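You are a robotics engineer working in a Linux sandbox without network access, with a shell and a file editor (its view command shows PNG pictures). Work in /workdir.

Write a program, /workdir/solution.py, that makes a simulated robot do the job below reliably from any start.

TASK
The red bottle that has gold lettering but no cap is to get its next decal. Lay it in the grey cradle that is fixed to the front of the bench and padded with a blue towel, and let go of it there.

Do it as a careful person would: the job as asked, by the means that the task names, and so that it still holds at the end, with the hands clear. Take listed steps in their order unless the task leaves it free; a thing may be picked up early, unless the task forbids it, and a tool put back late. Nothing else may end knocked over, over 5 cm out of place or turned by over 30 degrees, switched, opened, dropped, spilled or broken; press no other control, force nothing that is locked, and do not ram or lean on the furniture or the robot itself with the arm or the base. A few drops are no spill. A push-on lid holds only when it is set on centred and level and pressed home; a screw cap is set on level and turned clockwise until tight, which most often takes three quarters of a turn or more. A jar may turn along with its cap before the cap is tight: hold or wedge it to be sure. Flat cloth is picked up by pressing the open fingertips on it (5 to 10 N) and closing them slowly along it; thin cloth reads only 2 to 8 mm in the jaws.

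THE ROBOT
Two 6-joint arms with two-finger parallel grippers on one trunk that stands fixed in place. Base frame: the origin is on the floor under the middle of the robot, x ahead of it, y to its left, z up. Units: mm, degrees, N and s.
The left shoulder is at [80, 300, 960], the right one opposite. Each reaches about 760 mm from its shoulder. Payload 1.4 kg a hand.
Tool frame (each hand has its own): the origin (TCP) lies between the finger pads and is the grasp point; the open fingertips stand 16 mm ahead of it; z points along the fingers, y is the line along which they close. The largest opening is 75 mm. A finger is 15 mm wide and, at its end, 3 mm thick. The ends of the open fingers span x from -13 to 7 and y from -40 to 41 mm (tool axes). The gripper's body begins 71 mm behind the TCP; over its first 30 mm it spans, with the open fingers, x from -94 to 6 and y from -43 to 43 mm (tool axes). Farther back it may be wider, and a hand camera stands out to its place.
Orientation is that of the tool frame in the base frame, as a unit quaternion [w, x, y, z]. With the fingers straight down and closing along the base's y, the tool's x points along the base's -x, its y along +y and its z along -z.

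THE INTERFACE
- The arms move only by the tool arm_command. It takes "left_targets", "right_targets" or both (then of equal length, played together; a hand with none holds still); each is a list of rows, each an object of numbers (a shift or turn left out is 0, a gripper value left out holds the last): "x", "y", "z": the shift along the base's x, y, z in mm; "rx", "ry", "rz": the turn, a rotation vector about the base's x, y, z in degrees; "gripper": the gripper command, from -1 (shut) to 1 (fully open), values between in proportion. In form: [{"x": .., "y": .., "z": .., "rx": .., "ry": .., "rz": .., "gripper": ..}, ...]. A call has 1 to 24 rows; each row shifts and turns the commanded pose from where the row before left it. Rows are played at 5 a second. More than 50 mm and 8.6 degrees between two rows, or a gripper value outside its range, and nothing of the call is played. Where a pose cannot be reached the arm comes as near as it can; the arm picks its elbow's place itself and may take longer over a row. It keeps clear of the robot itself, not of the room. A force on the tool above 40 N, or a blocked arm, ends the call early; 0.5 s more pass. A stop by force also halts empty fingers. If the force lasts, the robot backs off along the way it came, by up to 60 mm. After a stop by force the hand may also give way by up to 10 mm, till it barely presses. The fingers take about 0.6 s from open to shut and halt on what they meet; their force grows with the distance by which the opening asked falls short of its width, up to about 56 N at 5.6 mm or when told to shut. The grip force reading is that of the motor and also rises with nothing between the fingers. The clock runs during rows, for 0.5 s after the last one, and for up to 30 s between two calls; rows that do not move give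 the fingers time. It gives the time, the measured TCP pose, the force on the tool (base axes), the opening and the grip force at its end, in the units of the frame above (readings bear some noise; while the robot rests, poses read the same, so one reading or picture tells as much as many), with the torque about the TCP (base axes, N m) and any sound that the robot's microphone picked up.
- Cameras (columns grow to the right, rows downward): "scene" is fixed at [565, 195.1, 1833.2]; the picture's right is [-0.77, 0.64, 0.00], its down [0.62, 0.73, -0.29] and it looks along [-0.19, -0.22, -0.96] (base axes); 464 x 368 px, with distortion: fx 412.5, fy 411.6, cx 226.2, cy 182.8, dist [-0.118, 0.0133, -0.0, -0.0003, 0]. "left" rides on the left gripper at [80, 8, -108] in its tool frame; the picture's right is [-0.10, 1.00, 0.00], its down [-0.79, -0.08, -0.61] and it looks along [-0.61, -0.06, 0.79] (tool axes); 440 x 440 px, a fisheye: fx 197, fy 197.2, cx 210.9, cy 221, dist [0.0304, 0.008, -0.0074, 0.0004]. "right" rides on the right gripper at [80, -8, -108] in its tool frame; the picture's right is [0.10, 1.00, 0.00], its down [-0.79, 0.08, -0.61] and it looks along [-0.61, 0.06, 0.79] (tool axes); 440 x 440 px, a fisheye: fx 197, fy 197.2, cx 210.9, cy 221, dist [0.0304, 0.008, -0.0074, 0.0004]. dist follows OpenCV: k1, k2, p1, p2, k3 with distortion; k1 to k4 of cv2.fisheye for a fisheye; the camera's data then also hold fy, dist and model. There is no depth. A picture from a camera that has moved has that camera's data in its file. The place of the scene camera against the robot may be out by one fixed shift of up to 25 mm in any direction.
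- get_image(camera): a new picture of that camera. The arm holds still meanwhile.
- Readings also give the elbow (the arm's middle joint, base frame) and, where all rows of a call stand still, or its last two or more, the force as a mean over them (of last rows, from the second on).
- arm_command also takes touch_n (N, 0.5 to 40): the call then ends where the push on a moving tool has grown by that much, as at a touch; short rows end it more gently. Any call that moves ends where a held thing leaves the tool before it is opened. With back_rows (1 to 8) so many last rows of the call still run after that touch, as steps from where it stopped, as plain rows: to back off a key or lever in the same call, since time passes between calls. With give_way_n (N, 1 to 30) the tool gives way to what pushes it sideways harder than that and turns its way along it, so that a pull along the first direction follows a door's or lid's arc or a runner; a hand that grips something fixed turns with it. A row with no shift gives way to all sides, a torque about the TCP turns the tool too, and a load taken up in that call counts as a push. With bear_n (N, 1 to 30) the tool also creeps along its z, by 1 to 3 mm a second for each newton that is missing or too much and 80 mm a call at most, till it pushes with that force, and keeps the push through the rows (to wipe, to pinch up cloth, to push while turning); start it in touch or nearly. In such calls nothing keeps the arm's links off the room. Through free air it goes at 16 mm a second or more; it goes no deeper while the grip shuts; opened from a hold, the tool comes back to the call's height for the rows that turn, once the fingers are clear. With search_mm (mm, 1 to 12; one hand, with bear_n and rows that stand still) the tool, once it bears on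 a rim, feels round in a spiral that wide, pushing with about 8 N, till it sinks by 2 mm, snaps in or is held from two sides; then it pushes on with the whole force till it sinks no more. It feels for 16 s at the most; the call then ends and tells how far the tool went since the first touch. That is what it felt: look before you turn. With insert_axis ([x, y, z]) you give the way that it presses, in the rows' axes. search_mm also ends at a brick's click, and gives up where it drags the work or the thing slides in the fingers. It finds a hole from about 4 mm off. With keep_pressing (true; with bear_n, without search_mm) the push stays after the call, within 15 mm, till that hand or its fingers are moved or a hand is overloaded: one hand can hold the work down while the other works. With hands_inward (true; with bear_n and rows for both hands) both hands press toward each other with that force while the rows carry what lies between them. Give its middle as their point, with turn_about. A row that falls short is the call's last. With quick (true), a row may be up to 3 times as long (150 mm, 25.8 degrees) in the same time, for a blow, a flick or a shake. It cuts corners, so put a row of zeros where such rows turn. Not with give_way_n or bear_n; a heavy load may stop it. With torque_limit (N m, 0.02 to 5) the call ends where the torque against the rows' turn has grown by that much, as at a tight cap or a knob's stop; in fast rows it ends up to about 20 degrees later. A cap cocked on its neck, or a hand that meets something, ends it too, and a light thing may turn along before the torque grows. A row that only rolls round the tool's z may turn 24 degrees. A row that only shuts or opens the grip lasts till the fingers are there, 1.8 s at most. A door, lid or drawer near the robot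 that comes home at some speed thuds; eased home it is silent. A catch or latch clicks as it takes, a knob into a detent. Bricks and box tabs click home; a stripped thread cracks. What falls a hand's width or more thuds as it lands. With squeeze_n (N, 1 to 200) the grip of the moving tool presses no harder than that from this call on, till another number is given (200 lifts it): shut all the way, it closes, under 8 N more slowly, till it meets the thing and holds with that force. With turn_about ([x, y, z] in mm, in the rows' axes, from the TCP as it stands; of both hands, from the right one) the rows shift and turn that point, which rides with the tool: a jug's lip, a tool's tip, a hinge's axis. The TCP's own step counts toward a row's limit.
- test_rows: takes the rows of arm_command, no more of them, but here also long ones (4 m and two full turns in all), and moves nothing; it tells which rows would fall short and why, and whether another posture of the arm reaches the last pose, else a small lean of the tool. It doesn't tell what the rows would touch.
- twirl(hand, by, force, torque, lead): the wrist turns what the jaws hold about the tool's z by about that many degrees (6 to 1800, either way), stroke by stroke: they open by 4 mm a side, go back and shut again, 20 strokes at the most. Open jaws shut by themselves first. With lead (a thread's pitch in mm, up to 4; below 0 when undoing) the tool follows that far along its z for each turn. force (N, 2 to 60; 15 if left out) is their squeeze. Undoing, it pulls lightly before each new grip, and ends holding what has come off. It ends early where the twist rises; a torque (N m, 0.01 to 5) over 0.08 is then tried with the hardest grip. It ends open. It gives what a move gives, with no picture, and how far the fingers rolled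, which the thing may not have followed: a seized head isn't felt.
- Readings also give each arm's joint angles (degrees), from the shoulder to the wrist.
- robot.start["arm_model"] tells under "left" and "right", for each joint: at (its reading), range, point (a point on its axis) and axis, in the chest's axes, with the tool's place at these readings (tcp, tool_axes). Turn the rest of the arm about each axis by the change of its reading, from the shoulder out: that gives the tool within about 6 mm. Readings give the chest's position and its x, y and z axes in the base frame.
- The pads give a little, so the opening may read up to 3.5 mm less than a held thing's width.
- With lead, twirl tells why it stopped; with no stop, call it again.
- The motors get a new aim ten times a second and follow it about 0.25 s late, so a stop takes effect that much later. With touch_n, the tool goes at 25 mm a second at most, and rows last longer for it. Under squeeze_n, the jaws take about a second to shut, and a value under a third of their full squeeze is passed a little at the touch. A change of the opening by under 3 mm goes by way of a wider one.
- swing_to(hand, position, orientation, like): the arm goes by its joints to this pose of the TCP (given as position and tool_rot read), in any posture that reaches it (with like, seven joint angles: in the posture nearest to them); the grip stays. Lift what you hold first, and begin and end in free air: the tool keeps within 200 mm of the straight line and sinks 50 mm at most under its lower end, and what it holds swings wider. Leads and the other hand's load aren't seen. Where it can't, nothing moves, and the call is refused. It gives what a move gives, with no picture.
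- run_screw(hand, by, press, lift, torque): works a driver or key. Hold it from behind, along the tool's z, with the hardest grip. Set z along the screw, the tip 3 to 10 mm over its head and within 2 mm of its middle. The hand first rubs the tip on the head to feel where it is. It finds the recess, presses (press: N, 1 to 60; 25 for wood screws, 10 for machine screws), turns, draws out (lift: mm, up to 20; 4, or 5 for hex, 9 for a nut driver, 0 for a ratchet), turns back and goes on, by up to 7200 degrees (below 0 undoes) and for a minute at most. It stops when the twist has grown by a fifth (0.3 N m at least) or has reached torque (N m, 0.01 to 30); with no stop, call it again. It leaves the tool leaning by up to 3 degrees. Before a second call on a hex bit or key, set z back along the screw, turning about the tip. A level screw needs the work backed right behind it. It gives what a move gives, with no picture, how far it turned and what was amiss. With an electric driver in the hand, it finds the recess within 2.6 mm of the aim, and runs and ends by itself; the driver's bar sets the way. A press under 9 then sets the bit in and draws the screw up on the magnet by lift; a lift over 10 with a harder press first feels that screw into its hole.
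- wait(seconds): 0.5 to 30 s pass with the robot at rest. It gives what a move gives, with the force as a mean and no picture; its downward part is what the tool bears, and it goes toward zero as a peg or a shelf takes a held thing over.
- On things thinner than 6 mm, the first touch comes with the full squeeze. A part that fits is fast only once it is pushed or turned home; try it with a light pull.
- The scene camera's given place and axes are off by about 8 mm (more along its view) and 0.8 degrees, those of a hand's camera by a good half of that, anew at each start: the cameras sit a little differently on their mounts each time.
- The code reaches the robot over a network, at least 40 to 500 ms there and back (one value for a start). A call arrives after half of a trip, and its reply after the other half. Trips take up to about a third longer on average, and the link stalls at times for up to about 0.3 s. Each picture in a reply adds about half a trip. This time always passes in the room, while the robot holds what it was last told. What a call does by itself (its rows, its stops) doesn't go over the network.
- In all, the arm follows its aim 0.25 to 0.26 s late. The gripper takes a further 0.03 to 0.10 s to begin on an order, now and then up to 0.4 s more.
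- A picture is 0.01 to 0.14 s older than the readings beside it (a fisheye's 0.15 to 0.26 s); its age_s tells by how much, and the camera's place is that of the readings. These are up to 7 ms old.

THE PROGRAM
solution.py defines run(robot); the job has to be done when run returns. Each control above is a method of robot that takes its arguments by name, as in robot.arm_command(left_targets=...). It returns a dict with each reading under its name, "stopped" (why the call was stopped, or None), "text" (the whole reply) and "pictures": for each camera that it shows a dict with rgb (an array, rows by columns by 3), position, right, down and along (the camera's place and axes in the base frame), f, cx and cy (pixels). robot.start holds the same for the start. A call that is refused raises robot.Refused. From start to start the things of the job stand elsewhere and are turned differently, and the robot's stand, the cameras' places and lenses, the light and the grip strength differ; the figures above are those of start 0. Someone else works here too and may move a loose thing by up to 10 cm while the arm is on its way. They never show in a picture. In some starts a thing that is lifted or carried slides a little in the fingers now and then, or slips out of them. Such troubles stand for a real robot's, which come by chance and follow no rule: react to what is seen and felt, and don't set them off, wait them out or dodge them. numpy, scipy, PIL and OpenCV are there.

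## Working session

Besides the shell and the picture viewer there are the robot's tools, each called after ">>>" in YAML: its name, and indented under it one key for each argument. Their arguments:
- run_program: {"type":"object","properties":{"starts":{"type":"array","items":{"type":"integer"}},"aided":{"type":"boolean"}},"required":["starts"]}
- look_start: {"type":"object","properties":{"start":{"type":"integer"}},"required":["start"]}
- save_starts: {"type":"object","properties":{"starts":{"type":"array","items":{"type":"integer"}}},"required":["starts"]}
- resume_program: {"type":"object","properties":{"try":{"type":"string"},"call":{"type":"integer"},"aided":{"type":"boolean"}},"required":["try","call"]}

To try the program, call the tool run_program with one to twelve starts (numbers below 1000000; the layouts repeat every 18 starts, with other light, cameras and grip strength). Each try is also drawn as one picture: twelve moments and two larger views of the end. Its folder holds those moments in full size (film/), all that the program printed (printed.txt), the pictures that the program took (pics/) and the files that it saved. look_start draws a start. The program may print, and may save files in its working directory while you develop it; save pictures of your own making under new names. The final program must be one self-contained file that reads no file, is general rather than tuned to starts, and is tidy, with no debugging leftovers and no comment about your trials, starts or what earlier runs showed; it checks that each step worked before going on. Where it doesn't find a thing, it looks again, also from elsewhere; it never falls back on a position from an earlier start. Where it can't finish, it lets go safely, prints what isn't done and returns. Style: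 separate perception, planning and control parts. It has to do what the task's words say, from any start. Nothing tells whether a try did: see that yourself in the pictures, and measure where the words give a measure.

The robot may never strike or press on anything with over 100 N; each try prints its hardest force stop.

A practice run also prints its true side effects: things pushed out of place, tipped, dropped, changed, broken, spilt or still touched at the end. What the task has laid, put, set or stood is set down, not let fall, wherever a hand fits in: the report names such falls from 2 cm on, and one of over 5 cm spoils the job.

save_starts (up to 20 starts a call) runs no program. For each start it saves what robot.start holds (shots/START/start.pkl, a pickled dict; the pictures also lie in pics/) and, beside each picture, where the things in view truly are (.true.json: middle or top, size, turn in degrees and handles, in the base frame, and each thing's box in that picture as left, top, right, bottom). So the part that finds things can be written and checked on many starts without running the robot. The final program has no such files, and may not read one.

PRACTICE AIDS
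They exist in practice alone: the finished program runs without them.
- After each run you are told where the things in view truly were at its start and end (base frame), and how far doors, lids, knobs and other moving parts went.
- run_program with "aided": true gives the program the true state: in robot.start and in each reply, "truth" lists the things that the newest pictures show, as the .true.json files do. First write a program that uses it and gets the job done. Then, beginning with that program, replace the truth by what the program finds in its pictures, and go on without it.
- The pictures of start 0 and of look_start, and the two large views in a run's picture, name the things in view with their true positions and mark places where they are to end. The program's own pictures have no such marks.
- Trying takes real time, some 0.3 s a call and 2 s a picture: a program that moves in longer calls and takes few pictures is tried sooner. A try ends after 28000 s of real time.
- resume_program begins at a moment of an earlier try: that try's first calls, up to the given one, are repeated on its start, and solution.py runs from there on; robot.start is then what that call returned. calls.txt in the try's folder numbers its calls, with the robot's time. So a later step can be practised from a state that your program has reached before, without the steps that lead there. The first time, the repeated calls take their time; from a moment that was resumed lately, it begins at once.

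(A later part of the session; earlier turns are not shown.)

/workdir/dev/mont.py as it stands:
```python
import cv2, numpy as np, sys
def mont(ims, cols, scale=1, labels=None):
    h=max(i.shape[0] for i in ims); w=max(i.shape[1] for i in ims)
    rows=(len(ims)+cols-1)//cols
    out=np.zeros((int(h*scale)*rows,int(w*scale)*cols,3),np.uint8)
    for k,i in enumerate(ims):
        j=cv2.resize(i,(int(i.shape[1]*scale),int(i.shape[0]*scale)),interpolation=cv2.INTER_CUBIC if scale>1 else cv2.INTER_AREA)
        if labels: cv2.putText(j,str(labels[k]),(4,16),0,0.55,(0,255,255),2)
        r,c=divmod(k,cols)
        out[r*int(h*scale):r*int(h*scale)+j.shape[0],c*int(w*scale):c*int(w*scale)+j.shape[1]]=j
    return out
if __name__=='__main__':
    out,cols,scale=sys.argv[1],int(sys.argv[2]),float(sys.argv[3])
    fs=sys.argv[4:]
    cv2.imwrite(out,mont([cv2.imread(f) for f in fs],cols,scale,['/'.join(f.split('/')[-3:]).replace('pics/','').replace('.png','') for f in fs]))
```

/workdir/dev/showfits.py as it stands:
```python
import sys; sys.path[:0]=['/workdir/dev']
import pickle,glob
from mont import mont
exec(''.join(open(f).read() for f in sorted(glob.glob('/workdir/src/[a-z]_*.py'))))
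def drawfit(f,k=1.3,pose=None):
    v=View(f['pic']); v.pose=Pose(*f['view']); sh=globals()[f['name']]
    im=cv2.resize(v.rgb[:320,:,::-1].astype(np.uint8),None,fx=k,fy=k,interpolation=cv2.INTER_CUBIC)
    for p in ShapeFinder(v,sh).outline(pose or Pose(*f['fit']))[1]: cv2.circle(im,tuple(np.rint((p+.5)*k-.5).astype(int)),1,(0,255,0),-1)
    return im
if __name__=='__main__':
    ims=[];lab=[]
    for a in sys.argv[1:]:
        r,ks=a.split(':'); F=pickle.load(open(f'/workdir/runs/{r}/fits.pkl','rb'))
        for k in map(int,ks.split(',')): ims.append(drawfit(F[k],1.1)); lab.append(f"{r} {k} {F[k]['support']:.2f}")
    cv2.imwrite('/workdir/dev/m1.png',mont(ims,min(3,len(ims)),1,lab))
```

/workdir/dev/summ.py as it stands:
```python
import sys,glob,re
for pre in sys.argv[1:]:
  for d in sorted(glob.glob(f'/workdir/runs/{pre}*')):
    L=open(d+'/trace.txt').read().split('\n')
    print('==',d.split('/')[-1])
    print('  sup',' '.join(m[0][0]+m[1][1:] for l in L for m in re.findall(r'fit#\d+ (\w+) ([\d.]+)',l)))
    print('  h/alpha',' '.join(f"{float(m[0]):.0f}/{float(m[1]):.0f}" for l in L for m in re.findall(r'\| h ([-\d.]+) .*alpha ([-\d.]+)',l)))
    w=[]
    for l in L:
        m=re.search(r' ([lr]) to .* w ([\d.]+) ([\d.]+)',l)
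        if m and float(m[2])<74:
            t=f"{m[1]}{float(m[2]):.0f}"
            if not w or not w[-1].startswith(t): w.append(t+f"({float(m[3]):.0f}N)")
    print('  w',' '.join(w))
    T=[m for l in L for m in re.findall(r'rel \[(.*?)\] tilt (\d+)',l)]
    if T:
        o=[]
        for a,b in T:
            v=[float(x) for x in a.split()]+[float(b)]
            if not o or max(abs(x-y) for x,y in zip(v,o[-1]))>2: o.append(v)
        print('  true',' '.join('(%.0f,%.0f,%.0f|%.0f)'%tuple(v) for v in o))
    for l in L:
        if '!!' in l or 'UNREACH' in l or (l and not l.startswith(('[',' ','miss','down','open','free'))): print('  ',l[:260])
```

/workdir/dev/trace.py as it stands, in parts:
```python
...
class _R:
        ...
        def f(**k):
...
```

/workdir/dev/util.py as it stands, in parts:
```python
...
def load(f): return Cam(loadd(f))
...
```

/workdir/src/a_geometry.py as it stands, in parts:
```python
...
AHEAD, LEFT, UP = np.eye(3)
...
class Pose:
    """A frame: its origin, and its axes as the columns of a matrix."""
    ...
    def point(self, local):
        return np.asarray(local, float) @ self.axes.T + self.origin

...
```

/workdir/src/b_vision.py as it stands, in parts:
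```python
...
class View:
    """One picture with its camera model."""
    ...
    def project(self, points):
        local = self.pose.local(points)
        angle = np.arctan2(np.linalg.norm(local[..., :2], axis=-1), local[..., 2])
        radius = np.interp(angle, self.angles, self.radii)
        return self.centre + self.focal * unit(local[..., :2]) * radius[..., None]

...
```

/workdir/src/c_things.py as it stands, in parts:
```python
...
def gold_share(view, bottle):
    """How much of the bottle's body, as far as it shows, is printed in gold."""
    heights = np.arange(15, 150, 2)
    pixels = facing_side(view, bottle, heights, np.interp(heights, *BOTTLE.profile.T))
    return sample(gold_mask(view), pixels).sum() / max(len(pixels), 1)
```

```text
truly, at the start (base frame, mm): decorated bottle middle [622.0, 323.0, 982.0], turned -74.0 degrees; bottle cradle top [525.0, -6.0, 912.0], turned -90.0 degrees; gold stripe decal middle [441.0, -192.0, 880.0], its own corners [[441.0, -87.0, 880.0], [434.0, -298.0, 880.0], [441.0, -298.0, 880.0], [448.0, -87.0, 880.0]], 100% lying open; small rubber squeegee middle [477.0, -127.0, 883.0], turned -180.0 degrees; large rubber squeegee middle [599.0, 199.0, 883.0], turned -76.0 degrees; band decal sheet middle [616.0, -246.0, 922.0], its own corners [[494.0, -148.0, 922.0], [489.0, -338.0, 923.0], [738.0, -344.0, 923.0], [743.0, -154.0, 923.0]], 100% lying open; band decal sheet middle [616.0, -239.0, 923.0], its own corners [[499.0, -133.0, 922.0], [483.0, -322.0, 923.0], [732.0, -344.0, 923.0], [748.0, -155.0, 923.0]], 100% lying open; beige tub middle [628.0, -283.0, 899.0], turned -90.0 degrees; blue towel middle [455.0, 3.0, 914.0], its own corners [[503.0, 67.0, 905.0], [505.0, -62.0, 914.0], [502.0, -54.0, 923.0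], [495.0, 75.0, 911.0]], 51% lying open; black tray middle [658.0, -256.0, 917.0], turned -90.0 degrees; bottle swab middle [606.0, 499.0, 886.0], turned 15.0 degrees; stripe decal sheet middle [725.0, -258.0, 922.0], its own corners [[639.0, -150.0, 922.0], [651.0, -375.0, 922.0], [811.0, -366.0, 922.0], [799.0, -142.0, 922.0]], 100% lying open; sponge middle [490.0, 700.0, 896.0]; wipe sachet middle [669.0, 556.0, 882.0]; seal decal middle [698.0, -84.0, 936.0], its own corners [[675.0, -78.0, 937.0], [692.0, -107.0, 936.0], [721.0, -90.0, 937.0], [704.0, -61.0, 936.0]], 100% lying open
truly, at the end (base frame, mm): decorated bottle middle [532.0, 258.0, 1143.0], turned -98.0 degrees; bottle cradle top [525.0, -6.0, 912.0], turned -90.0 degrees; large rubber squeegee middle [599.0, 199.0, 883.0], turned -76.0 degrees; blue towel middle [455.0, 3.0, 914.0], its own corners [[503.0, 67.0, 905.0], [505.0, -62.0, 914.0], [502.0, -54.0, 923.0], [495.0, 75.0, 911.0]], 51% lying open; band decal middle [697.0, 40.0, 936.0], its own corners [[677.0, 128.0, 937.0], [681.0, -48.0, 937.0], [717.0, -47.0, 937.0], [713.0, 128.0, 937.0]], 100% lying open; name decal middle [745.0, 90.0, 936.0], its own corners [[726.0, 46.0, 936.0], [758.0, 44.0, 937.0], [764.0, 134.0, 936.0], [732.0, 136.0, 936.0]], 100% lying open; lid middle [625.0, 615.0, 1090.0], turned -90.0 degrees; seal decal middle [752.0, -5.0, 936.0], its own corners [[740.0, 16.0, 937.0], [731.0, -17.0, 937.0], [764.0, -26.0, 936.0], [773.0, 7.0, 936.0]], 100% lying open; white tray liner middle [778.0, 22.0, 937.0], its own corners [[634.0, 157.0, 945.0], [634.0, -113.0, 946.0], [923.0, -113.0, 936.0], [923.0, 157.0, 936.0]], 100% lying open; bottle swab middle [606.0, 499.0, 886.0], turned 15.0 degrees; decal tray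 middle [791.0, 22.0, 938.0], turned -90.0 degrees; seal decal middle [698.0, -84.0, 936.0], its own corners [[675.0, -78.0, 937.0], [692.0, -107.0, 936.0], [721.0, -90.0, 937.0], [704.0, -61.0, 936.0]], 100% lying open; seal decal middle [750.0, -60.0, 936.0], its own corners [[730.0, -46.0, 936.0], [736.0, -80.0, 936.0], [770.0, -74.0, 937.0], [764.0, -40.0, 936.0]], 100% lying open; wipe sachet middle [669.0, 556.0, 882.0]; drinking flask middle [625.0, 615.0, 989.0], turned -90.0 degrees; name decal sheet middle [852.0, 45.0, 937.0], its own corners [[781.0, 148.0, 937.0], [788.0, -62.0, 937.0], [923.0, -58.0, 937.0], [916.0, 152.0, 936.0]], 100% lying open
TROUBLE the right arm was stopped: stopped in row 7 (right hand): the arm was blocked; the commanded pose is now the measured one

start 8: the program ran to its end; ended at 97 s after 65 calls; force stops 0; side effects: none; picture: runs/010_start8/film.png
truly, at the start (base frame, mm): decorated bottle middle [498.0, 260.0, 982.0], turned -3.0 degrees; bottle cradle top [475.0, -106.0, 912.0], turned -90.0 degrees; gold stripe decal middle [391.0, -292.0, 880.0], its own corners [[391.0, -187.0, 880.0], [384.0, -398.0, 880.0], [391.0, -398.0, 880.0], [398.0, -187.0, 880.0]], 100% lying open; small rubber squeegee middle [427.0, -227.0, 883.0], turned -180.0 degrees; blue towel middle [405.0, -97.0, 914.0], its own corners [[453.0, -33.0, 905.0], [455.0, -162.0, 914.0], [452.0, -154.0, 923.0], [445.0, -25.0, 911.0]], 51% lying open; band decal sheet middle [566.0, -339.0, 923.0], its own corners [[449.0, -233.0, 922.0], [433.0, -422.0, 923.0], [682.0, -444.0, 923.0], [698.0, -255.0, 923.0]], 100% lying open; band decal sheet middle [566.0, -346.0, 922.0], its own corners [[444.0, -248.0, 922.0], [439.0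, -438.0, 923.0], [688.0, -444.0, 923.0], [693.0, -254.0, 923.0]], 100% lying open; beige tub middle [578.0, -383.0, 899.0], turned -90.0 degrees; black tray middle [608.0, -356.0, 917.0], turned -90.0 degrees; large rubber squeegee middle [549.0, 99.0, 883.0], turned -76.0 degrees; bottle swab middle [556.0, 399.0, 886.0], turned 15.0 degrees; sponge middle [440.0, 600.0, 896.0]; wipe sachet middle [619.0, 456.0, 882.0]; drinking flask middle [575.0, 515.0, 989.0], turned -90.0 degrees; seal decal middle [648.0, -184.0, 936.0], its own corners [[625.0, -178.0, 937.0], [642.0, -207.0, 936.0], [671.0, -190.0, 937.0], [654.0, -161.0, 936.0]], 100% lying open; stripe decal sheet middle [675.0, -358.0, 922.0], its own corners [[589.0, -250.0, 922.0], [601.0, -475.0, 922.0], [761.0, -466.0, 922.0], [749.0, -242.0, 922.0]], 100% lying open
truly, at the end (base frame, mm): decorated bottle middle [480.0, -103.0, 971.0], turned -62.0 degrees; bottle cradle top [475.0, -106.0, 912.0], turned -90.0 degrees; blue towel middle [405.0, -97.0, 914.0], its own corners [[454.0, -34.0, 905.0], [455.0, -162.0, 914.0], [452.0, -155.0, 923.0], [445.0, -26.0, 912.0]], 51% lying open; small rubber squeegee middle [427.0, -227.0, 883.0], turned -180.0 degrees; gold stripe decal middle [391.0, -292.0, 880.0], its own corners [[391.0, -187.0, 880.0], [384.0, -398.0, 880.0], [391.0, -398.0, 880.0], [398.0, -187.0, 880.0]], 100% lying open; large rubber squeegee middle [549.0, 99.0, 883.0], turned -76.0 degrees; band decal middle [647.0, -60.0, 936.0], its own corners [[627.0, 28.0, 937.0], [631.0, -148.0, 937.0], [667.0, -147.0, 937.0], [663.0, 28.0, 937.0]], 100% lying open; seal decal middle [648.0, -184.0, 936.0], its own corners [[625.0, -178.0, 937.0], [642.0, -207.0, 936.0], [671.0, -190.0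, 937.0], [654.0, -161.0, 936.0]], 100% lying open; band decal sheet middle [566.0, -339.0, 923.0], its own corners [[449.0, -233.0, 922.0], [433.0, -422.0, 923.0], [682.0, -444.0, 923.0], [698.0, -255.0, 923.0]], 100% lying open; band decal sheet middle [566.0, -346.0, 922.0], its own corners [[444.0, -248.0, 922.0], [439.0, -438.0, 923.0], [688.0, -444.0, 923.0], [693.0, -254.0, 923.0]], 100% lying open; name decal middle [695.0, -10.0, 936.0], its own corners [[676.0, -54.0, 936.0], [708.0, -56.0, 937.0], [714.0, 34.0, 936.0], [682.0, 36.0, 936.0]], 100% lying open; pink tub middle [690.0, -177.0, 906.0], turned -101.0 degrees; black tray middle [608.0, -356.0, 917.0], turned -90.0 degrees; seal decal middle [700.0, -160.0, 936.0], its own corners [[680.0, -146.0, 936.0], [686.0, -180.0, 936.0], [720.0, -174.0, 937.0], [714.0, -140.0, 936.0]], 100% lying open; beige tub middle [578.0, -383.0, 899.0], turned -90.0 degrees; seal decal middle [702.0, -105.0, 936.0], its own corners [[690.0, -84.0, 937.0], [681.0, -117.0, 937.0], [714.0, -126.0, 936.0], [723.0, -93.0, 936.0]], 100% lying open

start 11: the program ran to its end; ended at 121 s after 63 calls; force stops 0; side effects: none; picture: runs/010_start11/film.png
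truly, at the start (base frame, mm): decorated bottle middle [518.0, 253.0, 982.0], turned -87.0 degrees; bottle cradle top [525.0, -56.0, 912.0], turned -90.0 degrees; gold stripe decal middle [441.0, -242.0, 880.0], its own corners [[441.0, -137.0, 880.0], [434.0, -348.0, 880.0], [441.0, -348.0, 880.0], [448.0, -137.0, 880.0]], 100% lying open; small rubber squeegee middle [477.0, -177.0, 883.0], turned -180.0 degrees; blue towel middle [455.0, -47.0, 914.0], its own corners [[503.0, 17.0, 905.0], [505.0, -112.0, 914.0], [502.0, -104.0, 923.0], [495.0, 25.0, 911.0]], 51% lying open; band decal sheet middle [616.0, -289.0, 923.0], its own corners [[499.0, -183.0, 922.0], [483.0, -372.0, 923.0], [732.0, -394.0, 923.0], [748.0, -205.0, 923.0]], 100% lying open; band decal sheet middle [616.0, -296.0, 922.0], its own corners [[494.0, -198.0, 922.0], [489.0, -388.0, 923.0], [738.0, -394.0, 923.0], [743.0, -204.0, 923.0]], 100% lying open; beige tub middle [628.0, -333.0, 899.0], turned -90.0 degrees; large rubber squeegee middle [599.0, 149.0, 883.0], turned -76.0 degrees; black tray middle [658.0, -306.0, 917.0], turned -90.0 degrees; bottle swab middle [606.0, 449.0, 886.0], turned 15.0 degrees; sponge middle [490.0, 650.0, 896.0]; wipe sachet middle [669.0, 506.0, 882.0]; stripe decal sheet middle [725.0, -308.0, 922.0], its own corners [[639.0, -200.0, 922.0], [651.0, -425.0, 922.0], [811.0, -416.0, 922.0], [799.0, -192.0, 922.0]], 100% lying open; drinking flask middle [625.0, 565.0, 989.0], turned -90.0 degrees; seal decal middle [698.0, -134.0, 936.0], its own corners [[675.0, -128.0, 937.0], [692.0, -157.0, 936.0], [721.0, -140.0, 937.0], [704.0, -111.0, 936.0]], 100% lying open
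truly, at the end (base frame, mm): decorated bottle middle [535.0, -55.0, 971.0], turned -99.0 degrees; bottle cradle top [525.0, -56.0, 912.0], turned -90.0 degrees; blue towel middle [455.0, -48.0, 914.0], its own corners [[504.0, 16.0, 905.0], [505.0, -112.0, 914.0], [502.0, -106.0, 923.0], [495.0, 24.0, 913.0]], 51% lying open; small rubber squeegee middle [477.0, -177.0, 883.0], turned -180.0 degrees; gold stripe decal middle [441.0, -242.0, 880.0], its own corners [[441.0, -137.0, 880.0], [434.0, -348.0, 880.0], [441.0, -348.0, 880.0], [448.0, -137.0, 880.0]], 100% lying open; large rubber squeegee middle [599.0, 149.0, 883.0], turned -76.0 degrees; band decal middle [697.0, -10.0, 936.0], its own corners [[677.0, 78.0, 937.0], [681.0, -98.0, 937.0], [717.0, -97.0, 937.0], [713.0, 78.0, 937.0]], 100% lying open; band decal sheet middle [616.0, -289.0, 923.0], its own corners [[499.0, -183.0, 922.0], [483.0, -372.0, 923.0], [732.0, -394.0, 923.0], [748.0, -205.0, 923.0]], 100% lying open; seal decal middle [698.0, -134.0, 936.0], its own corners [[675.0, -128.0, 937.0], [692.0, -157.0, 936.0], [721.0, -140.0, 937.0], [704.0, -111.0, 936.0]], 100% lying open; band decal sheet middle [616.0, -296.0, 922.0], its own corners [[494.0, -198.0, 922.0], [489.0, -388.0, 923.0], [738.0, -394.0, 923.0], [743.0, -204.0, 923.0]], 100% lying open; name decal middle [745.0, 40.0, 936.0], its own corners [[726.0, -4.0, 936.0], [758.0, -6.0, 937.0], [764.0, 84.0, 936.0], [732.0, 86.0, 936.0]], 100% lying open; black tray middle [658.0, -306.0, 917.0], turned -90.0 degrees; seal decal middle [752.0, -55.0, 936.0], its own corners [[740.0, -34.0, 937.0], [731.0, -67.0, 937.0], [764.0, -76.0, 936.0], [773.0, -43.0, 936.0]], 100% lying open; beige tub middle [628.0, -333.0, 899.0], turned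 -90.0 degrees; pink tub middle [740.0, -127.0, 906.0], turned -101.0 degrees; seal decal middle [750.0, -110.0, 936.0], its own corners [[730.0, -96.0, 936.0], [736.0, -130.0, 936.0], [770.0, -124.0, 937.0], [764.0, -90.0, 936.0]], 100% lying open

start 12: the program ran to its end; ended at 91 s after 62 calls; force stops 0; side effects: none; picture: runs/010_start12/film.png
truly, at the start (base frame, mm): decorated bottle middle [456.0, 268.0, 982.0], turned 92.0 degrees; bottle cradle top [475.0, -56.0, 912.0], turned -90.0 degrees; gold stripe decal middle [391.0, -242.0, 880.0], its own corners [[391.0, -137.0, 880.0], [384.0, -348.0, 880.0], [391.0, -348.0, 880.0], [398.0, -137.0, 880.0]], 100% lying open; small rubber squeegee middle [427.0, -177.0, 883.0], turned -180.0 degrees; band decal sheet middle [566.0, -289.0, 923.0], its own corners [[449.0, -183.0, 922.0], [433.0, -372.0, 923.0], [682.0, -394.0, 923.0], [698.0, -205.0, 923.0]], 100% lying open; band decal sheet middle [566.0, -296.0, 922.0], its own corners [[444.0, -198.0, 922.0], [439.0, -388.0, 923.0], [688.0, -394.0, 923.0], [693.0, -204.0, 923.0]], 100% lying open; blue towel middle [405.0, -47.0, 914.0], its own corners [[453.0, 17.0, 905.0], [455.0, -112.0, 914.0], [452.0, -104.0, 923.0], [445.0, 25.0, 911.0]], 51% lying open; beige tub middle [578.0, -333.0, 899.0], turned -90.0 degrees; black tray middle [608.0, -306.0, 917.0], turned -90.0 degrees; sponge middle [440.0, 650.0, 896.0]; bottle swab middle [556.0, 449.0, 886.0], turned 15.0 degrees; large rubber squeegee middle [549.0, 149.0, 883.0], turned -76.0 degrees; wipe sachet middle [619.0, 506.0, 882.0]; drinking flask middle [575.0, 565.0, 989.0], turned -90.0 degrees; stripe decal sheet middle [675.0, -308.0, 922.0], its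 own corners [[589.0, -200.0, 922.0], [601.0, -425.0, 922.0], [761.0, -416.0, 922.0], [749.0, -192.0, 922.0]], 100% lying open; seal decal middle [648.0, -134.0, 936.0], its own corners [[625.0, -128.0, 937.0], [642.0, -157.0, 936.0], [671.0, -140.0, 937.0], [654.0, -111.0, 936.0]], 100% lying open
truly, at the end (base frame, mm): decorated bottle middle [483.0, -53.0, 971.0], turned 80.0 degrees; bottle cradle top [475.0, -56.0, 912.0], turned -90.0 degrees; blue towel middle [405.0, -47.0, 914.0], its own corners [[454.0, 16.0, 905.0], [455.0, -112.0, 913.0], [452.0, -105.0, 923.0], [445.0, 24.0, 912.0]], 51% lying open; small rubber squeegee middle [427.0, -177.0, 883.0], turned -180.0 degrees; gold stripe decal middle [391.0, -242.0, 880.0], its own corners [[391.0, -137.0, 880.0], [384.0, -348.0, 880.0], [391.0, -348.0, 880.0], [398.0, -137.0, 880.0]], 100% lying open; large rubber squeegee middle [549.0, 149.0, 883.0], turned -76.0 degrees; seal decal middle [648.0, -134.0, 936.0], its own corners [[625.0, -128.0, 937.0], [642.0, -157.0, 936.0], [671.0, -140.0, 937.0], [654.0, -111.0, 936.0]], 100% lying open; band decal middle [647.0, -10.0, 936.0], its own corners [[627.0, 78.0, 937.0], [631.0, -98.0, 937.0], [667.0, -97.0, 937.0], [663.0, 78.0, 937.0]], 100% lying open; band decal sheet middle [566.0, -289.0, 923.0], its own corners [[449.0, -183.0, 922.0], [433.0, -372.0, 923.0], [682.0, -394.0, 923.0], [698.0, -205.0, 923.0]], 100% lying open; band decal sheet middle [566.0, -296.0, 922.0], its own corners [[444.0, -198.0, 922.0], [439.0, -388.0, 923.0], [688.0, -394.0, 923.0], [693.0, -204.0, 923.0]], 100% lying open; name decal middle [695.0, 40.0, 936.0], its own corners [[676.0, -4.0, 936.0], [708.0, -6.0, 937.0], [714.0, 84.0, 936.0], [682.0, 86.0, 936.0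]], 100% lying open; pink tub middle [690.0, -127.0, 906.0], turned -101.0 degrees; seal decal middle [700.0, -110.0, 936.0], its own corners [[680.0, -96.0, 936.0], [686.0, -130.0, 936.0], [720.0, -124.0, 937.0], [714.0, -90.0, 936.0]], 100% lying open; black tray middle [608.0, -306.0, 917.0], turned -90.0 degrees; seal decal middle [702.0, -55.0, 936.0], its own corners [[690.0, -34.0, 937.0], [681.0, -67.0, 937.0], [714.0, -76.0, 936.0], [723.0, -43.0, 936.0]], 100% lying open; beige tub middle [578.0, -333.0, 899.0], turned -90.0 degrees

start 14: the program ran to its end; ended at 86 s after 60 calls; force stops 0; side effects: none; picture: runs/010_start14/film.png
truly, at the start (base frame, mm): decorated bottle middle [539.0, 269.0, 982.0], turned 38.0 degrees; bottle cradle top [525.0, -56.0, 912.0], turned -90.0 degrees; gold stripe decal middle [441.0, -242.0, 880.0], its own corners [[441.0, -137.0, 880.0], [434.0, -348.0, 880.0], [441.0, -348.0, 880.0], [448.0, -137.0, 880.0]], 100% lying open; small rubber squeegee middle [477.0, -177.0, 883.0], turned -180.0 degrees; blue towel middle [455.0, -47.0, 914.0], its own corners [[503.0, 17.0, 905.0], [505.0, -112.0, 914.0], [502.0, -104.0, 923.0], [495.0, 25.0, 911.0]], 51% lying open; band decal sheet middle [616.0, -289.0, 923.0], its own corners [[499.0, -183.0, 922.0], [483.0, -372.0, 923.0], [732.0, -394.0, 923.0], [748.0, -205.0, 923.0]], 100% lying open; band decal sheet middle [616.0, -296.0, 922.0], its own corners [[494.0, -198.0, 922.0], [489.0, -388.0, 923.0], [738.0, -394.0, 923.0], [743.0, -204.0, 923.0]], 100% lying open; beige tub middle [628.0, -333.0, 899.0], turned -90.0 degrees; large rubber squeegee middle [599.0, 149.0, 883.0], turned -76.0 degrees; black tray middle [658.0,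 -306.0, 917.0], turned -90.0 degrees; bottle swab middle [606.0, 449.0, 886.0], turned 15.0 degrees; sponge middle [490.0, 650.0, 896.0]; wipe sachet middle [669.0, 506.0, 882.0]; stripe decal sheet middle [725.0, -308.0, 922.0], its own corners [[639.0, -200.0, 922.0], [651.0, -425.0, 922.0], [811.0, -416.0, 922.0], [799.0, -192.0, 922.0]], 100% lying open; drinking flask middle [625.0, 565.0, 989.0], turned -90.0 degrees; seal decal middle [698.0, -134.0, 936.0], its own corners [[675.0, -128.0, 937.0], [692.0, -157.0, 936.0], [721.0, -140.0, 937.0], [704.0, -111.0, 936.0]], 100% lying open
truly, at the end (base frame, mm): decorated bottle middle [531.0, -55.0, 971.0], turned 42.0 degrees; bottle cradle top [525.0, -56.0, 912.0], turned -90.0 degrees; blue towel middle [455.0, -47.0, 914.0], its own corners [[504.0, 16.0, 905.0], [505.0, -112.0, 914.0], [502.0, -106.0, 923.0], [495.0, 24.0, 913.0]], 51% lying open; small rubber squeegee middle [477.0, -177.0, 883.0], turned -180.0 degrees; gold stripe decal middle [441.0, -242.0, 880.0], its own corners [[441.0, -137.0, 880.0], [434.0, -348.0, 880.0], [441.0, -348.0, 880.0], [448.0, -137.0, 880.0]], 100% lying open; large rubber squeegee middle [599.0, 149.0, 883.0], turned -76.0 degrees; band decal sheet middle [616.0, -289.0, 923.0], its own corners [[499.0, -183.0, 922.0], [483.0, -372.0, 923.0], [732.0, -394.0, 923.0], [748.0, -205.0, 923.0]], 100% lying open; seal decal middle [698.0, -134.0, 936.0], its own corners [[675.0, -128.0, 937.0], [692.0, -157.0, 936.0], [721.0, -140.0, 937.0], [704.0, -111.0, 936.0]], 100% lying open; band decal middle [697.0, -10.0, 936.0], its own corners [[677.0, 78.0, 937.0], [681.0, -98.0, 937.0], [717.0, -97.0, 937.0], [713.0, 78.0, 937.0]], 100% lying open; band decal sheet middle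 [616.0, -296.0, 922.0], its own corners [[494.0, -198.0, 922.0], [489.0, -388.0, 923.0], [738.0, -394.0, 923.0], [743.0, -204.0, 923.0]], 100% lying open; name decal middle [745.0, 40.0, 936.0], its own corners [[726.0, -4.0, 936.0], [758.0, -6.0, 937.0], [764.0, 84.0, 936.0], [732.0, 86.0, 936.0]], 100% lying open; black tray middle [658.0, -306.0, 917.0], turned -90.0 degrees; beige tub middle [628.0, -333.0, 899.0], turned -90.0 degrees; pink tub middle [740.0, -127.0, 906.0], turned -101.0 degrees; seal decal middle [750.0, -110.0, 936.0], its own corners [[730.0, -96.0, 936.0], [736.0, -130.0, 936.0], [770.0, -124.0, 937.0], [764.0, -90.0, 936.0]], 100% lying open; seal decal middle [752.0, -55.0, 936.0], its own corners [[740.0, -34.0, 937.0], [731.0, -67.0, 937.0], [764.0, -76.0, 936.0], [773.0, -43.0, 936.0]], 100% lying open

start 15: the program ran to its end; ended at 126 s after 75 calls; force stops 0; side effects: none; picture: runs/010_start15/film.png
truly, at the start (base frame, mm): decorated bottle middle [470.0, 291.0, 982.0], turned -33.0 degrees; bottle cradle top [525.0, -56.0, 912.0], turned -90.0 degrees; gold stripe decal middle [441.0, -242.0, 880.0], its own corners [[441.0, -137.0, 880.0], [434.0, -348.0, 880.0], [441.0, -348.0, 880.0], [448.0, -137.0, 880.0]], 100% lying open; small rubber squeegee middle [477.0, -177.0, 883.0], turned -180.0 degrees; sponge middle [490.0, 650.0, 896.0]; wad of backing paper middle [447.0, 808.0, 898.0], turned -90.0 degrees; blue towel middle [455.0, -47.0, 914.0], its own corners [[503.0, 17.0, 905.0], [505.0, -112.0, 914.0], [502.0, -104.0, 923.0], [495.0, 25.0, 911.0]], 51% lying open; band decal sheet middle [616.0, -289.0, 923.0], its own corners [[499.0, -183.0, 922.0], [483.0, -372.0, 923.0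], [732.0, -394.0, 923.0], [748.0, -205.0, 923.0]], 100% lying open; band decal sheet middle [616.0, -296.0, 922.0], its own corners [[494.0, -198.0, 922.0], [489.0, -388.0, 923.0], [738.0, -394.0, 923.0], [743.0, -204.0, 923.0]], 100% lying open; beige tub middle [628.0, -333.0, 899.0], turned -90.0 degrees; black tray middle [658.0, -306.0, 917.0], turned -90.0 degrees; wad of backing paper middle [471.0, 878.0, 898.0], turned -90.0 degrees; drinking flask middle [625.0, 565.0, 989.0], turned -90.0 degrees; bottle swab middle [606.0, 449.0, 886.0], turned 15.0 degrees; wipe sachet middle [669.0, 506.0, 882.0]; stripe decal sheet middle [725.0, -308.0, 922.0], its own corners [[639.0, -200.0, 922.0], [651.0, -425.0, 922.0], [811.0, -416.0, 922.0], [799.0, -192.0, 922.0]], 100% lying open
truly, at the end (base frame, mm): decorated bottle middle [535.0, -54.0, 971.0], turned -82.0 degrees; bottle cradle top [525.0, -56.0, 912.0], turned -90.0 degrees; blue towel middle [455.0, -47.0, 914.0], its own corners [[504.0, 16.0, 905.0], [505.0, -112.0, 914.0], [502.0, -106.0, 923.0], [495.0, 23.0, 913.0]], 51% lying open; small rubber squeegee middle [477.0, -177.0, 883.0], turned -180.0 degrees; gold stripe decal middle [441.0, -242.0, 880.0], its own corners [[441.0, -137.0, 880.0], [434.0, -348.0, 880.0], [441.0, -348.0, 880.0], [448.0, -137.0, 880.0]], 100% lying open; large rubber squeegee middle [599.0, 149.0, 883.0], turned -76.0 degrees; band decal middle [697.0, -10.0, 936.0], its own corners [[677.0, 78.0, 937.0], [681.0, -98.0, 937.0], [717.0, -97.0, 937.0], [713.0, 78.0, 937.0]], 100% lying open; seal decal middle [698.0, -134.0, 936.0], its own corners [[675.0, -128.0, 937.0], [692.0, -157.0, 936.0], [721.0, -140.0, 937.0], [704.0, -111.0, 936.0]], 100% lying open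; band decal sheet middle [616.0, -289.0, 923.0], its own corners [[499.0, -183.0, 922.0], [483.0, -372.0, 923.0], [732.0, -394.0, 923.0], [748.0, -205.0, 923.0]], 100% lying open; band decal sheet middle [616.0, -296.0, 922.0], its own corners [[494.0, -198.0, 922.0], [489.0, -388.0, 923.0], [738.0, -394.0, 923.0], [743.0, -204.0, 923.0]], 100% lying open; name decal middle [745.0, 40.0, 936.0], its own corners [[726.0, -4.0, 936.0], [758.0, -6.0, 937.0], [764.0, 84.0, 936.0], [732.0, 86.0, 936.0]], 100% lying open; pink tub middle [740.0, -127.0, 906.0], turned -101.0 degrees; black tray middle [658.0, -306.0, 917.0], turned -90.0 degrees; beige tub middle [628.0, -333.0, 899.0], turned -90.0 degrees; seal decal middle [750.0, -110.0, 936.0], its own corners [[730.0, -96.0, 936.0], [736.0, -130.0, 936.0], [770.0, -124.0, 937.0], [764.0, -90.0, 936.0]], 100% lying open; seal decal middle [752.0, -55.0, 936.0], its own corners [[740.0, -34.0, 937.0], [731.0, -67.0, 937.0], [764.0, -76.0, 936.0], [773.0, -43.0, 936.0]], 100% lying open

start 16: the program ran to its end; ended at 102 s after 65 calls; force stops 0; side effects: none; picture: runs/010_start16/film.png
truly, at the start (base frame, mm): decorated bottle middle [482.0, 291.0, 982.0], turned 92.0 degrees; bottle cradle top [425.0, -56.0, 912.0], turned -90.0 degrees; gold stripe decal middle [341.0, -242.0, 880.0], its own corners [[341.0, -137.0, 880.0], [334.0, -348.0, 880.0], [341.0, -348.0, 880.0], [348.0, -137.0, 880.0]], 100% lying open; large rubber squeegee middle [499.0, 149.0, 883.0], turned -76.0 degrees; bottle swab middle [506.0, 449.0, 886.0], turned 15.0 degrees; beige tub middle [528.0, -333.0, 899.0], turned -90.0 degrees; band decal sheet middle [516.0, -296.0, 922.0], its own corners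 [[394.0, -198.0, 922.0], [389.0, -388.0, 923.0], [638.0, -394.0, 923.0], [643.0, -204.0, 923.0]], 100% lying open; band decal sheet middle [516.0, -289.0, 923.0], its own corners [[399.0, -183.0, 922.0], [383.0, -372.0, 923.0], [632.0, -394.0, 923.0], [648.0, -205.0, 923.0]], 100% lying open; drinking flask middle [525.0, 565.0, 989.0], turned -90.0 degrees; lid middle [525.0, 565.0, 1090.0], turned -90.0 degrees; small rubber squeegee middle [377.0, -177.0, 883.0], turned -180.0 degrees; wipe sachet middle [569.0, 506.0, 882.0]; blue towel middle [355.0, -47.0, 914.0], its own corners [[403.0, 17.0, 905.0], [405.0, -112.0, 914.0], [402.0, -104.0, 923.0], [395.0, 25.0, 911.0]], 51% lying open; black tray middle [558.0, -306.0, 917.0], turned -90.0 degrees; sponge middle [390.0, 650.0, 896.0]; bench scale middle [450.0, -795.0, 889.0], turned -90.0 degrees
truly, at the end (base frame, mm): decorated bottle middle [433.0, -56.0, 971.0], turned 82.0 degrees; bottle cradle top [425.0, -56.0, 912.0], turned -90.0 degrees; blue towel middle [355.0, -47.0, 914.0], its own corners [[403.0, 16.0, 905.0], [405.0, -112.0, 914.0], [403.0, -105.0, 923.0], [394.0, 25.0, 912.0]], 51% lying open; small rubber squeegee middle [377.0, -177.0, 883.0], turned -180.0 degrees; gold stripe decal middle [341.0, -242.0, 880.0], its own corners [[341.0, -137.0, 880.0], [334.0, -348.0, 880.0], [341.0, -348.0, 880.0], [348.0, -137.0, 880.0]], 100% lying open; large rubber squeegee middle [499.0, 149.0, 883.0], turned -76.0 degrees; band decal sheet middle [516.0, -289.0, 923.0], its own corners [[399.0, -183.0, 922.0], [383.0, -372.0, 923.0], [632.0, -394.0, 923.0], [648.0, -205.0, 923.0]], 100% lying open; seal decal middle [598.0, -134.0, 936.0], its own corners [[575.0, -128.0, 937.0], [592.0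, -157.0, 936.0], [621.0, -140.0, 937.0], [604.0, -111.0, 936.0]], 100% lying open; band decal sheet middle [516.0, -296.0, 922.0], its own corners [[394.0, -198.0, 922.0], [389.0, -388.0, 923.0], [638.0, -394.0, 923.0], [643.0, -204.0, 923.0]], 100% lying open; band decal middle [597.0, -10.0, 936.0], its own corners [[577.0, 78.0, 937.0], [581.0, -98.0, 937.0], [617.0, -97.0, 937.0], [613.0, 78.0, 937.0]], 100% lying open; name decal middle [645.0, 40.0, 936.0], its own corners [[626.0, -4.0, 936.0], [658.0, -6.0, 937.0], [664.0, 84.0, 936.0], [632.0, 86.0, 936.0]], 100% lying open; black tray middle [558.0, -306.0, 917.0], turned -90.0 degrees; beige tub middle [528.0, -333.0, 899.0], turned -90.0 degrees; pink tub middle [640.0, -127.0, 906.0], turned -101.0 degrees; seal decal middle [650.0, -110.0, 936.0], its own corners [[630.0, -96.0, 936.0], [636.0, -130.0, 936.0], [670.0, -124.0, 937.0], [664.0, -90.0, 936.0]], 100% lying open; seal decal middle [652.0, -55.0, 936.0], its own corners [[640.0, -34.0, 937.0], [631.0, -67.0, 937.0], [664.0, -76.0, 936.0], [673.0, -43.0, 936.0]], 100% lying open
truly, parts that move: bench scale tare button slides from 0 (shut) to 2 (open) mm: -0 at the start, -0 to -0 on the way, -0 at the end

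start 17: the program ran to its end; ended at 51 s after 34 calls; force stops 0; side effects: work bottle is still touched; picture: runs/010_start17/film.png
truly, at the start (base frame, mm): decorated bottle middle [419.0, 239.0, 982.0], turned 62.0 degrees; bottle cradle top [475.0, -56.0, 912.0], turned -90.0 degrees; gold stripe decal middle [391.0, -242.0, 880.0], its own corners [[391.0, -137.0, 880.0], [384.0, -348.0, 880.0], [391.0, -348.0, 880.0], [398.0, -137.0, 880.0]], 100% lying open; small rubber squeegee middle [427.0, -177.0, 883.0], turned -180.0 degrees; band decal sheet middle [566.0, -289.0, 923.0], its own corners [[449.0, -183.0, 922.0], [433.0, -372.0, 923.0], [682.0, -394.0, 923.0], [698.0, -205.0, 923.0]], 100% lying open; band decal sheet middle [566.0, -296.0, 922.0], its own corners [[444.0, -198.0, 922.0], [439.0, -388.0, 923.0], [688.0, -394.0, 923.0], [693.0, -204.0, 923.0]], 100% lying open; blue towel middle [405.0, -47.0, 914.0], its own corners [[453.0, 17.0, 905.0], [455.0, -112.0, 914.0], [452.0, -104.0, 923.0], [445.0, 25.0, 911.0]], 51% lying open; beige tub middle [578.0, -333.0, 899.0], turned -90.0 degrees; black tray middle [608.0, -306.0, 917.0], turned -90.0 degrees; sponge middle [440.0, 650.0, 896.0]; bottle swab middle [556.0, 449.0, 886.0], turned 15.0 degrees; large rubber squeegee middle [549.0, 149.0, 883.0], turned -76.0 degrees; wipe sachet middle [619.0, 506.0, 882.0]; drinking flask middle [575.0, 565.0, 989.0], turned -90.0 degrees; stripe decal sheet middle [675.0, -308.0, 922.0], its own corners [[589.0, -200.0, 922.0], [601.0, -425.0, 922.0], [761.0, -416.0, 922.0], [749.0, -192.0, 922.0]], 100% lying open; seal decal middle [648.0, -134.0, 936.0], its own corners [[625.0, -128.0, 937.0], [642.0, -157.0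, 936.0], [671.0, -140.0, 937.0], [654.0, -111.0, 936.0]], 100% lying open
truly, at the end (base frame, mm): decorated bottle middle [547.0, 171.0, 1127.0], turned 43.0 degrees; large rubber squeegee middle [549.0, 149.0, 883.0], turned -76.0 degrees; name decal middle [695.0, 40.0, 936.0], its own corners [[676.0, -4.0, 936.0], [708.0, -6.0, 937.0], [714.0, 84.0, 936.0], [682.0, 86.0, 936.0]], 100% lying open; band decal middle [647.0, -10.0, 936.0], its own corners [[627.0, 78.0, 937.0], [631.0, -98.0, 937.0], [667.0, -97.0, 937.0], [663.0, 78.0, 937.0]], 100% lying open; blue towel middle [405.0, -47.0, 914.0], its own corners [[453.0, 17.0, 905.0], [455.0, -112.0, 914.0], [452.0, -104.0, 923.0], [445.0, 25.0, 911.0]], 51% lying open; white tray liner middle [728.0, -28.0, 937.0], its own corners [[584.0, 107.0, 945.0], [584.0, -163.0, 946.0], [873.0, -163.0, 936.0], [873.0, 107.0, 936.0]], 100% lying open; seal decal middle [702.0, -55.0, 936.0], its own corners [[690.0, -34.0, 937.0], [681.0, -67.0, 937.0], [714.0, -76.0, 936.0], [723.0, -43.0, 936.0]], 100% lying open; decal tray middle [741.0, -28.0, 938.0], turned -90.0 degrees; seal decal middle [648.0, -134.0, 936.0], its own corners [[625.0, -128.0, 937.0], [642.0, -157.0, 936.0], [671.0, -140.0, 937.0], [654.0, -111.0, 936.0]], 100% lying open; seal decal middle [700.0, -110.0, 936.0], its own corners [[680.0, -96.0, 936.0], [686.0, -130.0, 936.0], [720.0, -124.0, 937.0], [714.0, -90.0, 936.0]], 100% lying open; name decal sheet middle [802.0, -5.0, 937.0], its own corners [[731.0, 98.0, 937.0], [738.0, -112.0, 937.0], [873.0, -108.0, 937.0], [866.0, 102.0, 936.0]], 100% lying open; pink tub middle [690.0, -127.0, 906.0], turned -101.0 degrees; bottle swab middle [556.0, 449.0, 886.0], turned 15.0 degrees;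 seal decal middle [760.0, -139.0, 936.0], its own corners [[745.0, -120.0, 937.0], [741.0, -154.0, 936.0], [775.0, -158.0, 937.0], [779.0, -124.0, 937.0]], 100% lying open; small rubber squeegee middle [427.0, -177.0, 883.0], turned -180.0 degrees; lid middle [575.0, 565.0, 1090.0], turned -90.0 degrees
TROUBLE the right arm was stopped: stopped in row 6 (right hand): the arm was blocked; the commanded pose is now the measured one
```

```bash
cd /workdir
python3 dev/summ.py 010 | grep -v '^  w \|gold'; tail -n 22 runs/010_start7/trace.txt | cut -c1-190; echo; tail -n 14 runs/010_start17/trace.txt | cut -c1-190
```

```text
== 010_start11
  sup F.94 F.94 B.99 B.97 B.92 B.96 B.87 B.75 B.79 B.59 B.68 C.79 B.54 B.54 B.55 B.56 B.55 B.50 B.52 B.54
  h/alpha 252/120 210/109 192/108 194/106 192/107 12/72 -8/76 2/76 34/76
  true (-7,309,102|0) (23,237,257|18) (-5,4,161|72) (11,9,132|77) (8,4,112|81) (11,7,105|76) (10,-1,92|72)
== 010_start12
  sup F.94 F.93 B.87 B.85 B.76 B.80 B.78 B.79 B.86 B.65 B.68 C.80 B.63 B.51 B.52 B.55 B.38 B.40 B.41
  h/alpha 261/117 206/109 194/107 193/107 194/107 -6/73 -4/75 0/76 36/75
  true (-19,324,102|0) (26,258,255|20) (-10,22,163|71) (10,12,132|77) (6,8,111|81) (11,8,103|76) (9,4,91|73)
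== 010_start14
  sup F.95 F.94 B.97 B.95 B.94 B.93 B.89 B.71 B.79 B.65 B.56 C.78 B.58 B.56 B.59 B.58 B.41 B.43 B.47 B.50
  h/alpha 259/119 209/108 192/107 194/107 192/108 2/74 -5/76 2/76 34/75
  true (14,325,102|0) (29,245,253|18) (-4,9,152|77) (8,8,130|78) (6,11,114|81) (7,4,99|74) (7,1,92|72)
== 010_start15
  sup F.93 F.89 B.00 B.96 B.91 B.71 B.77 B.83 B.83 B.64 B.61 B.60 C.80 B.43 B.52 B.47 B.45 B.51 B.52 B.48 B.51 B.50
  h/alpha 256/119 209/108 194/108 193/108 18/72 -7/75 -7/76 -2/76 2/76 35/76
  true (-55,347,102|0) (35,249,256|16) (-8,-3,171|74) (9,6,130|78) (9,8,113|81) (11,15,103|75) (11,13,109|76) (11,6,103|76) (10,1,92|72)
== 010_start16
  sup F.93 F.89 B.98 B.98 B.94 B.84 B.83 B.81 B.72 B.69 B.62 C.79 B.43 B.56 B.48 B.48 B.48 B.52 B.50 B.56
  h/alpha 267/116 204/108 191/108 193/109 -2/78 -5/76 3/76 32/76 35/75
  true (57,347,102|0) (23,249,255|15) (-8,12,159|78) (-11,22,131|74) (8,8,132|77) (5,6,112|81) (11,2,101|76) (8,-2,91|72)
== 010_start17
  sup F.93 F.96 B.96 B.95 B.91 B.91 B.88 B.71 B.66 B.70 B.78
  h/alpha 272/118 209/106 192/107 193/107 194/106 -18/77 -2/76 4/77 34/76
  true (-56,295,102|0) (74,227,257|18) (72,227,247|19)
      !! stopped in row 6 (right hand): the arm was blocked; the commanded pose is now the measured one ['stops so far: 1', 'stopped in row 6 (right hand): the arm was blocked; the commanded pose is now the measured one']
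   TROUBLE the right arm was stopped: stopped in row 6 (right hand): the arm was blocked; the commanded pose is now the measured one
== 010_start3
  sup F.93 F.93 B.94 B.96 B.91 B.82 B.79 B.79 B.67 B.70 B.62 B.69 C.81 B.54 B.57 B.57 B.51 B.54 B.41 B.54
  h/alpha 256/119 209/108 193/108 193/109 20/72 -8/75 -1/76 1/76 34/76 34/75
  true (-56,305,102|0) (34,220,255|16) (21,-27,176|72) (10,0,128|78) (10,3,113|79) (12,9,104|72) (11,2,95|70) (11,0,91|72)
== 010_start5
  sup F.92 F.92 B.95 B.93 B.90 B.86 B.74 B.65 B.81 B.81 B.64 B.61 B.61 C.79 B.54 B.57 B.56 B.46 B.46 B.45 B.52
  h/alpha 255/119 212/108 195/107 192/107 193/107 -0/75 -2/76 -5/76 2/76 2/76 34/75
  true (95,366,102|0) (31,260,260|17) (4,21,146|78) (8,4,129|81) (9,8,110|81) (7,8,102|74) (8,4,92|73)
== 010_start6
  sup F.91 F.92 B.99 B.97 B.93 B.93 B.86 B.73 B.79 B.61 B.62 B.69 C.80 B.56 B.59 B.65 B.56 B.46 B.52 B.59
  h/alpha 246/121 211/108 196/108 193/107 193/107 7/71 -6/76 4/76 1/76 35/75
  true (49,310,102|0) (40,254,261|20) (1,14,155|75) (6,5,132|78) (7,7,114|81) (10,3,102|75) (8,1,93|71) (9,-2,91|72)
== 010_start7
  sup F.92 F.92 B.93 B.95 B.92 B.93 B.95 B.82 B.77 B.83 B.60 B.56
  h/alpha 249/120 209/109 192/108 191/107 193/107 193/109 -17/72 -6/76 5/76 36/76
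  true (97,329,102|0) (8,263,270|22) (7,264,263|23)
      !! stopped in row 7 (right hand): the arm was blocked; the commanded pose is now the measured one ['stops so far: 1', 'stopped in row 7 (right hand): the arm was blocked; the commanded pose is now the measured one']
   TROUBLE the right arm was stopped: stopped in row 7 (right hand): the arm was blocked; the commanded pose is now the measured one
== 010_start8
  sup F.92 F.84 B.90 B.93 B.87 B.93 B.79 B.81 B.75 B.65 B.61 C.80 B.55 B.57 B.52 B.56 B.50 B.46 B.46 B.49
  h/alpha 271/118 207/107 194/107 193/107 193/107 -1/75 -5/75 5/76 33/76
  true (23,366,102|0) (48,245,258|16) (10,10,165|72) (8,8,131|79) (4,12,116|82) (6,9,114|81) (10,7,105|75) (7,4,92|72)
   fit#7 BOTTLE 0.82 d [ 2.7  0.1 -2.3 -0.  -1.7  0.4] c [ 548.1  261.4 1159.4] tilt 14.9 | h 193.4 off [ 0.8  0.2 -2.3] alpha 108.8 side -0.8
[27] 40.7 r to [ 488.  164. 1086.] err [-1.2  1.   1.3  0.1 -0.4  0.2] F [-6.7, -6.4, -1.5] w 74.8 0.1 load 0.0
[28]  pic right TRUE [533.0, 257.0, 1150.0] rel [  8. 263. 270.] tilt 22 yaw -99.0
   fit#8 BOTTLE 0.77 d [-27.3 -11.6  23.2  -2.2   3.5  -0.6] c [ 527.   253.5 1180.7] tilt 18.5 | h -17.1 off [18.6 14.3 58.5] alpha 71.9 side -2.0
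[29] 43.0 r to [ 488.  192. 1092.] err [-1.3  0.6  3.2  0.2 -0.5  0.2] F [-4.3, -5.0, -1.7] w 74.8 0.0 load 0.0
[30] 44.4 r to [ 488.  192. 1092.] err [ 1.1 -1.7  1.5  0.2  0.  -0.2] F [-1.9, -1.7, 1.2] w 74.8 0.0 load 0.0
[31] 45.8 r to [ 488.  192. 1092.] err [-0.7  0.6 -1.4 -0.2  0.1  0. ] F [-3.4, -4.0, -1.3] w 74.8 0.0 load 0.0
[32]  pic right TRUE [534.0, 257.0, 1150.0] rel [  9. 263. 270.] tilt 22 yaw -99.0
   fit#9 BOTTLE 0.83 d [-0.2 -0.5 -1.2 -0.3  0.7 -0.2] c [ 528.   253.4 1179.2] tilt 19.1 | h -5.6 off [10.  -1.  38.8] alpha 75.6 side -0.5
[33] 48.3 r to [ 510.  226. 1085.] err [-1.4  0.9  0.6  0.3 -0.  -0.1] F [-5.1, -5.8, -1.1] w 74.8 0.1 load 0.0
[34]  pic right TRUE [534.0, 257.0, 1150.0] rel [  9. 263. 270.] tilt 22 yaw -99.0
   fit#10 BOTTLE 0.60 d [-1.5  0.4 -2.8  0.5  0.  -0.1] c [ 526.6  253.  1176.6] tilt 18.7 | h 5.3 off [ 0.2 -0.2  0.6] alpha 76.2 side -0.1
[35] 50.5 r to [ 515.  235. 1113.] err [-0.4  0.4  1.2  0.3 -0.1 -0.1] F [-6.1, -7.6, -2.5] w 74.8 0.0 load 0.0
[36]  pic right TRUE [534.0, 257.0, 1150.0] rel [  9. 263. 270.] tilt 22 yaw -99.0
   fit#11 BOTTLE 0.56 d [-0.7 -0.2  0.2 -0.3 -0.6  0.2] c [ 524.7  253.5 1176.9] tilt 18.7 | h 36.1 off [-0.1  0.4 -0.3] alpha 75.8 side 0.8
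[37] grip right_targets -1.0 -> 25.5 70.8
[38] 54.2 r to [ 514.  236. 1114.] err [ 0.5 -0.7  1.9 -0.  -0.1 -0.1] F [-2.6, -2.3, -2.9] w 70.8 58.6 load 0.5
[39] 55.7 l to [ 561.  283. 1247.] err [-0.9  0.1  0.6  0.2  0.1  0.1] F [6.7, 2.0, 4.0] w 25.5 59.0 load 0.5
   !! stopped in row 7 (right hand): the arm was blocked; the commanded pose is now the measured one ['stops so far: 1', 'stopped in row 7 (right hand): the arm was blocked; the commanded po
[40] 58.3 r to [ 514.  236. 1114.] err [-1.9  0.  -5.6 -0.6  1.3  0.4] F [-1.1, -1.2, -0.7] w 70.8 59.2 load 1.0
TROUBLE the right arm was stopped: stopped in row 7 (right hand): the arm was blocked; the commanded pose is now the measured one
[41]  pic scene TRUE [532.0, 258.0, 1143.0] rel [  7. 264. 263.] tilt 23 yaw -98.0

[25] 38.7 r to [ 523.  145. 1063.] err [-0.3  0.3  2.   0.6 -0.2  0.2] F [-4.0, -2.9, -2.0] w 74.7 0.1 load 0.0
[26] 40.2 r to [ 523.  145. 1063.] err [ 0.4  0.   0.2 -0.2 -0.  -0.3] F [-2.9, -2.7, -2.3] w 74.7 0.1 load 0.0
[27]  pic right TRUE [549.0, 171.0, 1137.0] rel [ 74. 227. 257.] tilt 18 yaw 43.0
   fit#9 BOTTLE 0.70 d [ 2.   0.1 -2.5  0.8 -0.5  0. ] c [ 538.2  167.5 1157.3] tilt 15.1 | h 4.5 off [ 0.4 -1.1  1.6] alpha 77.1 side -0.1
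[28] 42.5 r to [ 529.  152. 1093.] err [ 0.3 -0.6 -0.2 -0.5  0.2  0.1] F [-3.6, -3.9, -0.9] w 74.7 0.1 load 0.0
[29]  pic right TRUE [549.0, 171.0, 1137.0] rel [ 74. 227. 257.] tilt 18 yaw 43.0
   fit#10 BOTTLE 0.78 d [-0.5 -0.8  0.7 -0.9  0.5  0. ] c [ 538.5  168.2 1157.5] tilt 16.1 | h 34.3 off [-0.1  0.6 -0.3] alpha 75.5 side -0.1
[30] grip right_targets -1.0 -> 26.0 70.4
[31] 46.4 r to [ 530.  152. 1092.] err [ 0.4 -0.6  2.  -0.  -0.3 -0.2] F [-1.1, -1.1, -2.4] w 70.4 54.6 load 0.5
[32] 48.1 l to [ 572.  195. 1222.] err [-0.6 -0.3 -0.5  0.1  0.1 -0.1] F [-4.0, 0.5, -7.5] w 26.0 53.9 load 0.5
   !! stopped in row 6 (right hand): the arm was blocked; the commanded pose is now the measured one ['stops so far: 1', 'stopped in row 6 (right hand): the arm was blocked; the commanded po
[33] 50.5 r to [ 530.  152. 1092.] err [-2.3 -1.1 -9.  -1.6  1.6  0.2] F [0.2, 0.9, 0.0] w 70.4 54.4 load 1.0
TROUBLE the right arm was stopped: stopped in row 6 (right hand): the arm was blocked; the commanded pose is now the measured one
[34]  pic scene TRUE [547.0, 171.0, 1127.0] rel [ 72. 227. 247.] tilt 19 yaw 43.0
```

```bash
cd /workdir/dev && cat > e6.py <<'E'
from showfits import *
ims=[];lab=[]
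for d in sorted(glob.glob('../runs/009_*')+glob.glob('../runs/010_*')+['../runs/008_start0']):
    F=pickle.load(open(d+'/fits.pkl','rb')); f=F[2]
    v=View(f['pic']); v.pose=Pose(*f['view']); b=Pose(*f['fit'])
    c=v.project(b.point(102*UP)); M=np.array([[-2.2,0,75+2.2*c[0]],[0,-2.2,235+2.2*c[1]]])
    ims.append(cv2.warpAffine(v.rgb[...,::-1].astype(np.uint8),M,(150,400),flags=cv2.INTER_CUBIC)); lab.append(d.split('start')[1]+f" {gold_share(v,b):.3f}")
cv2.imwrite('m1.png',mont(ims,9,1,lab))
E
python3 e6.py
```

```text
(no output)
```

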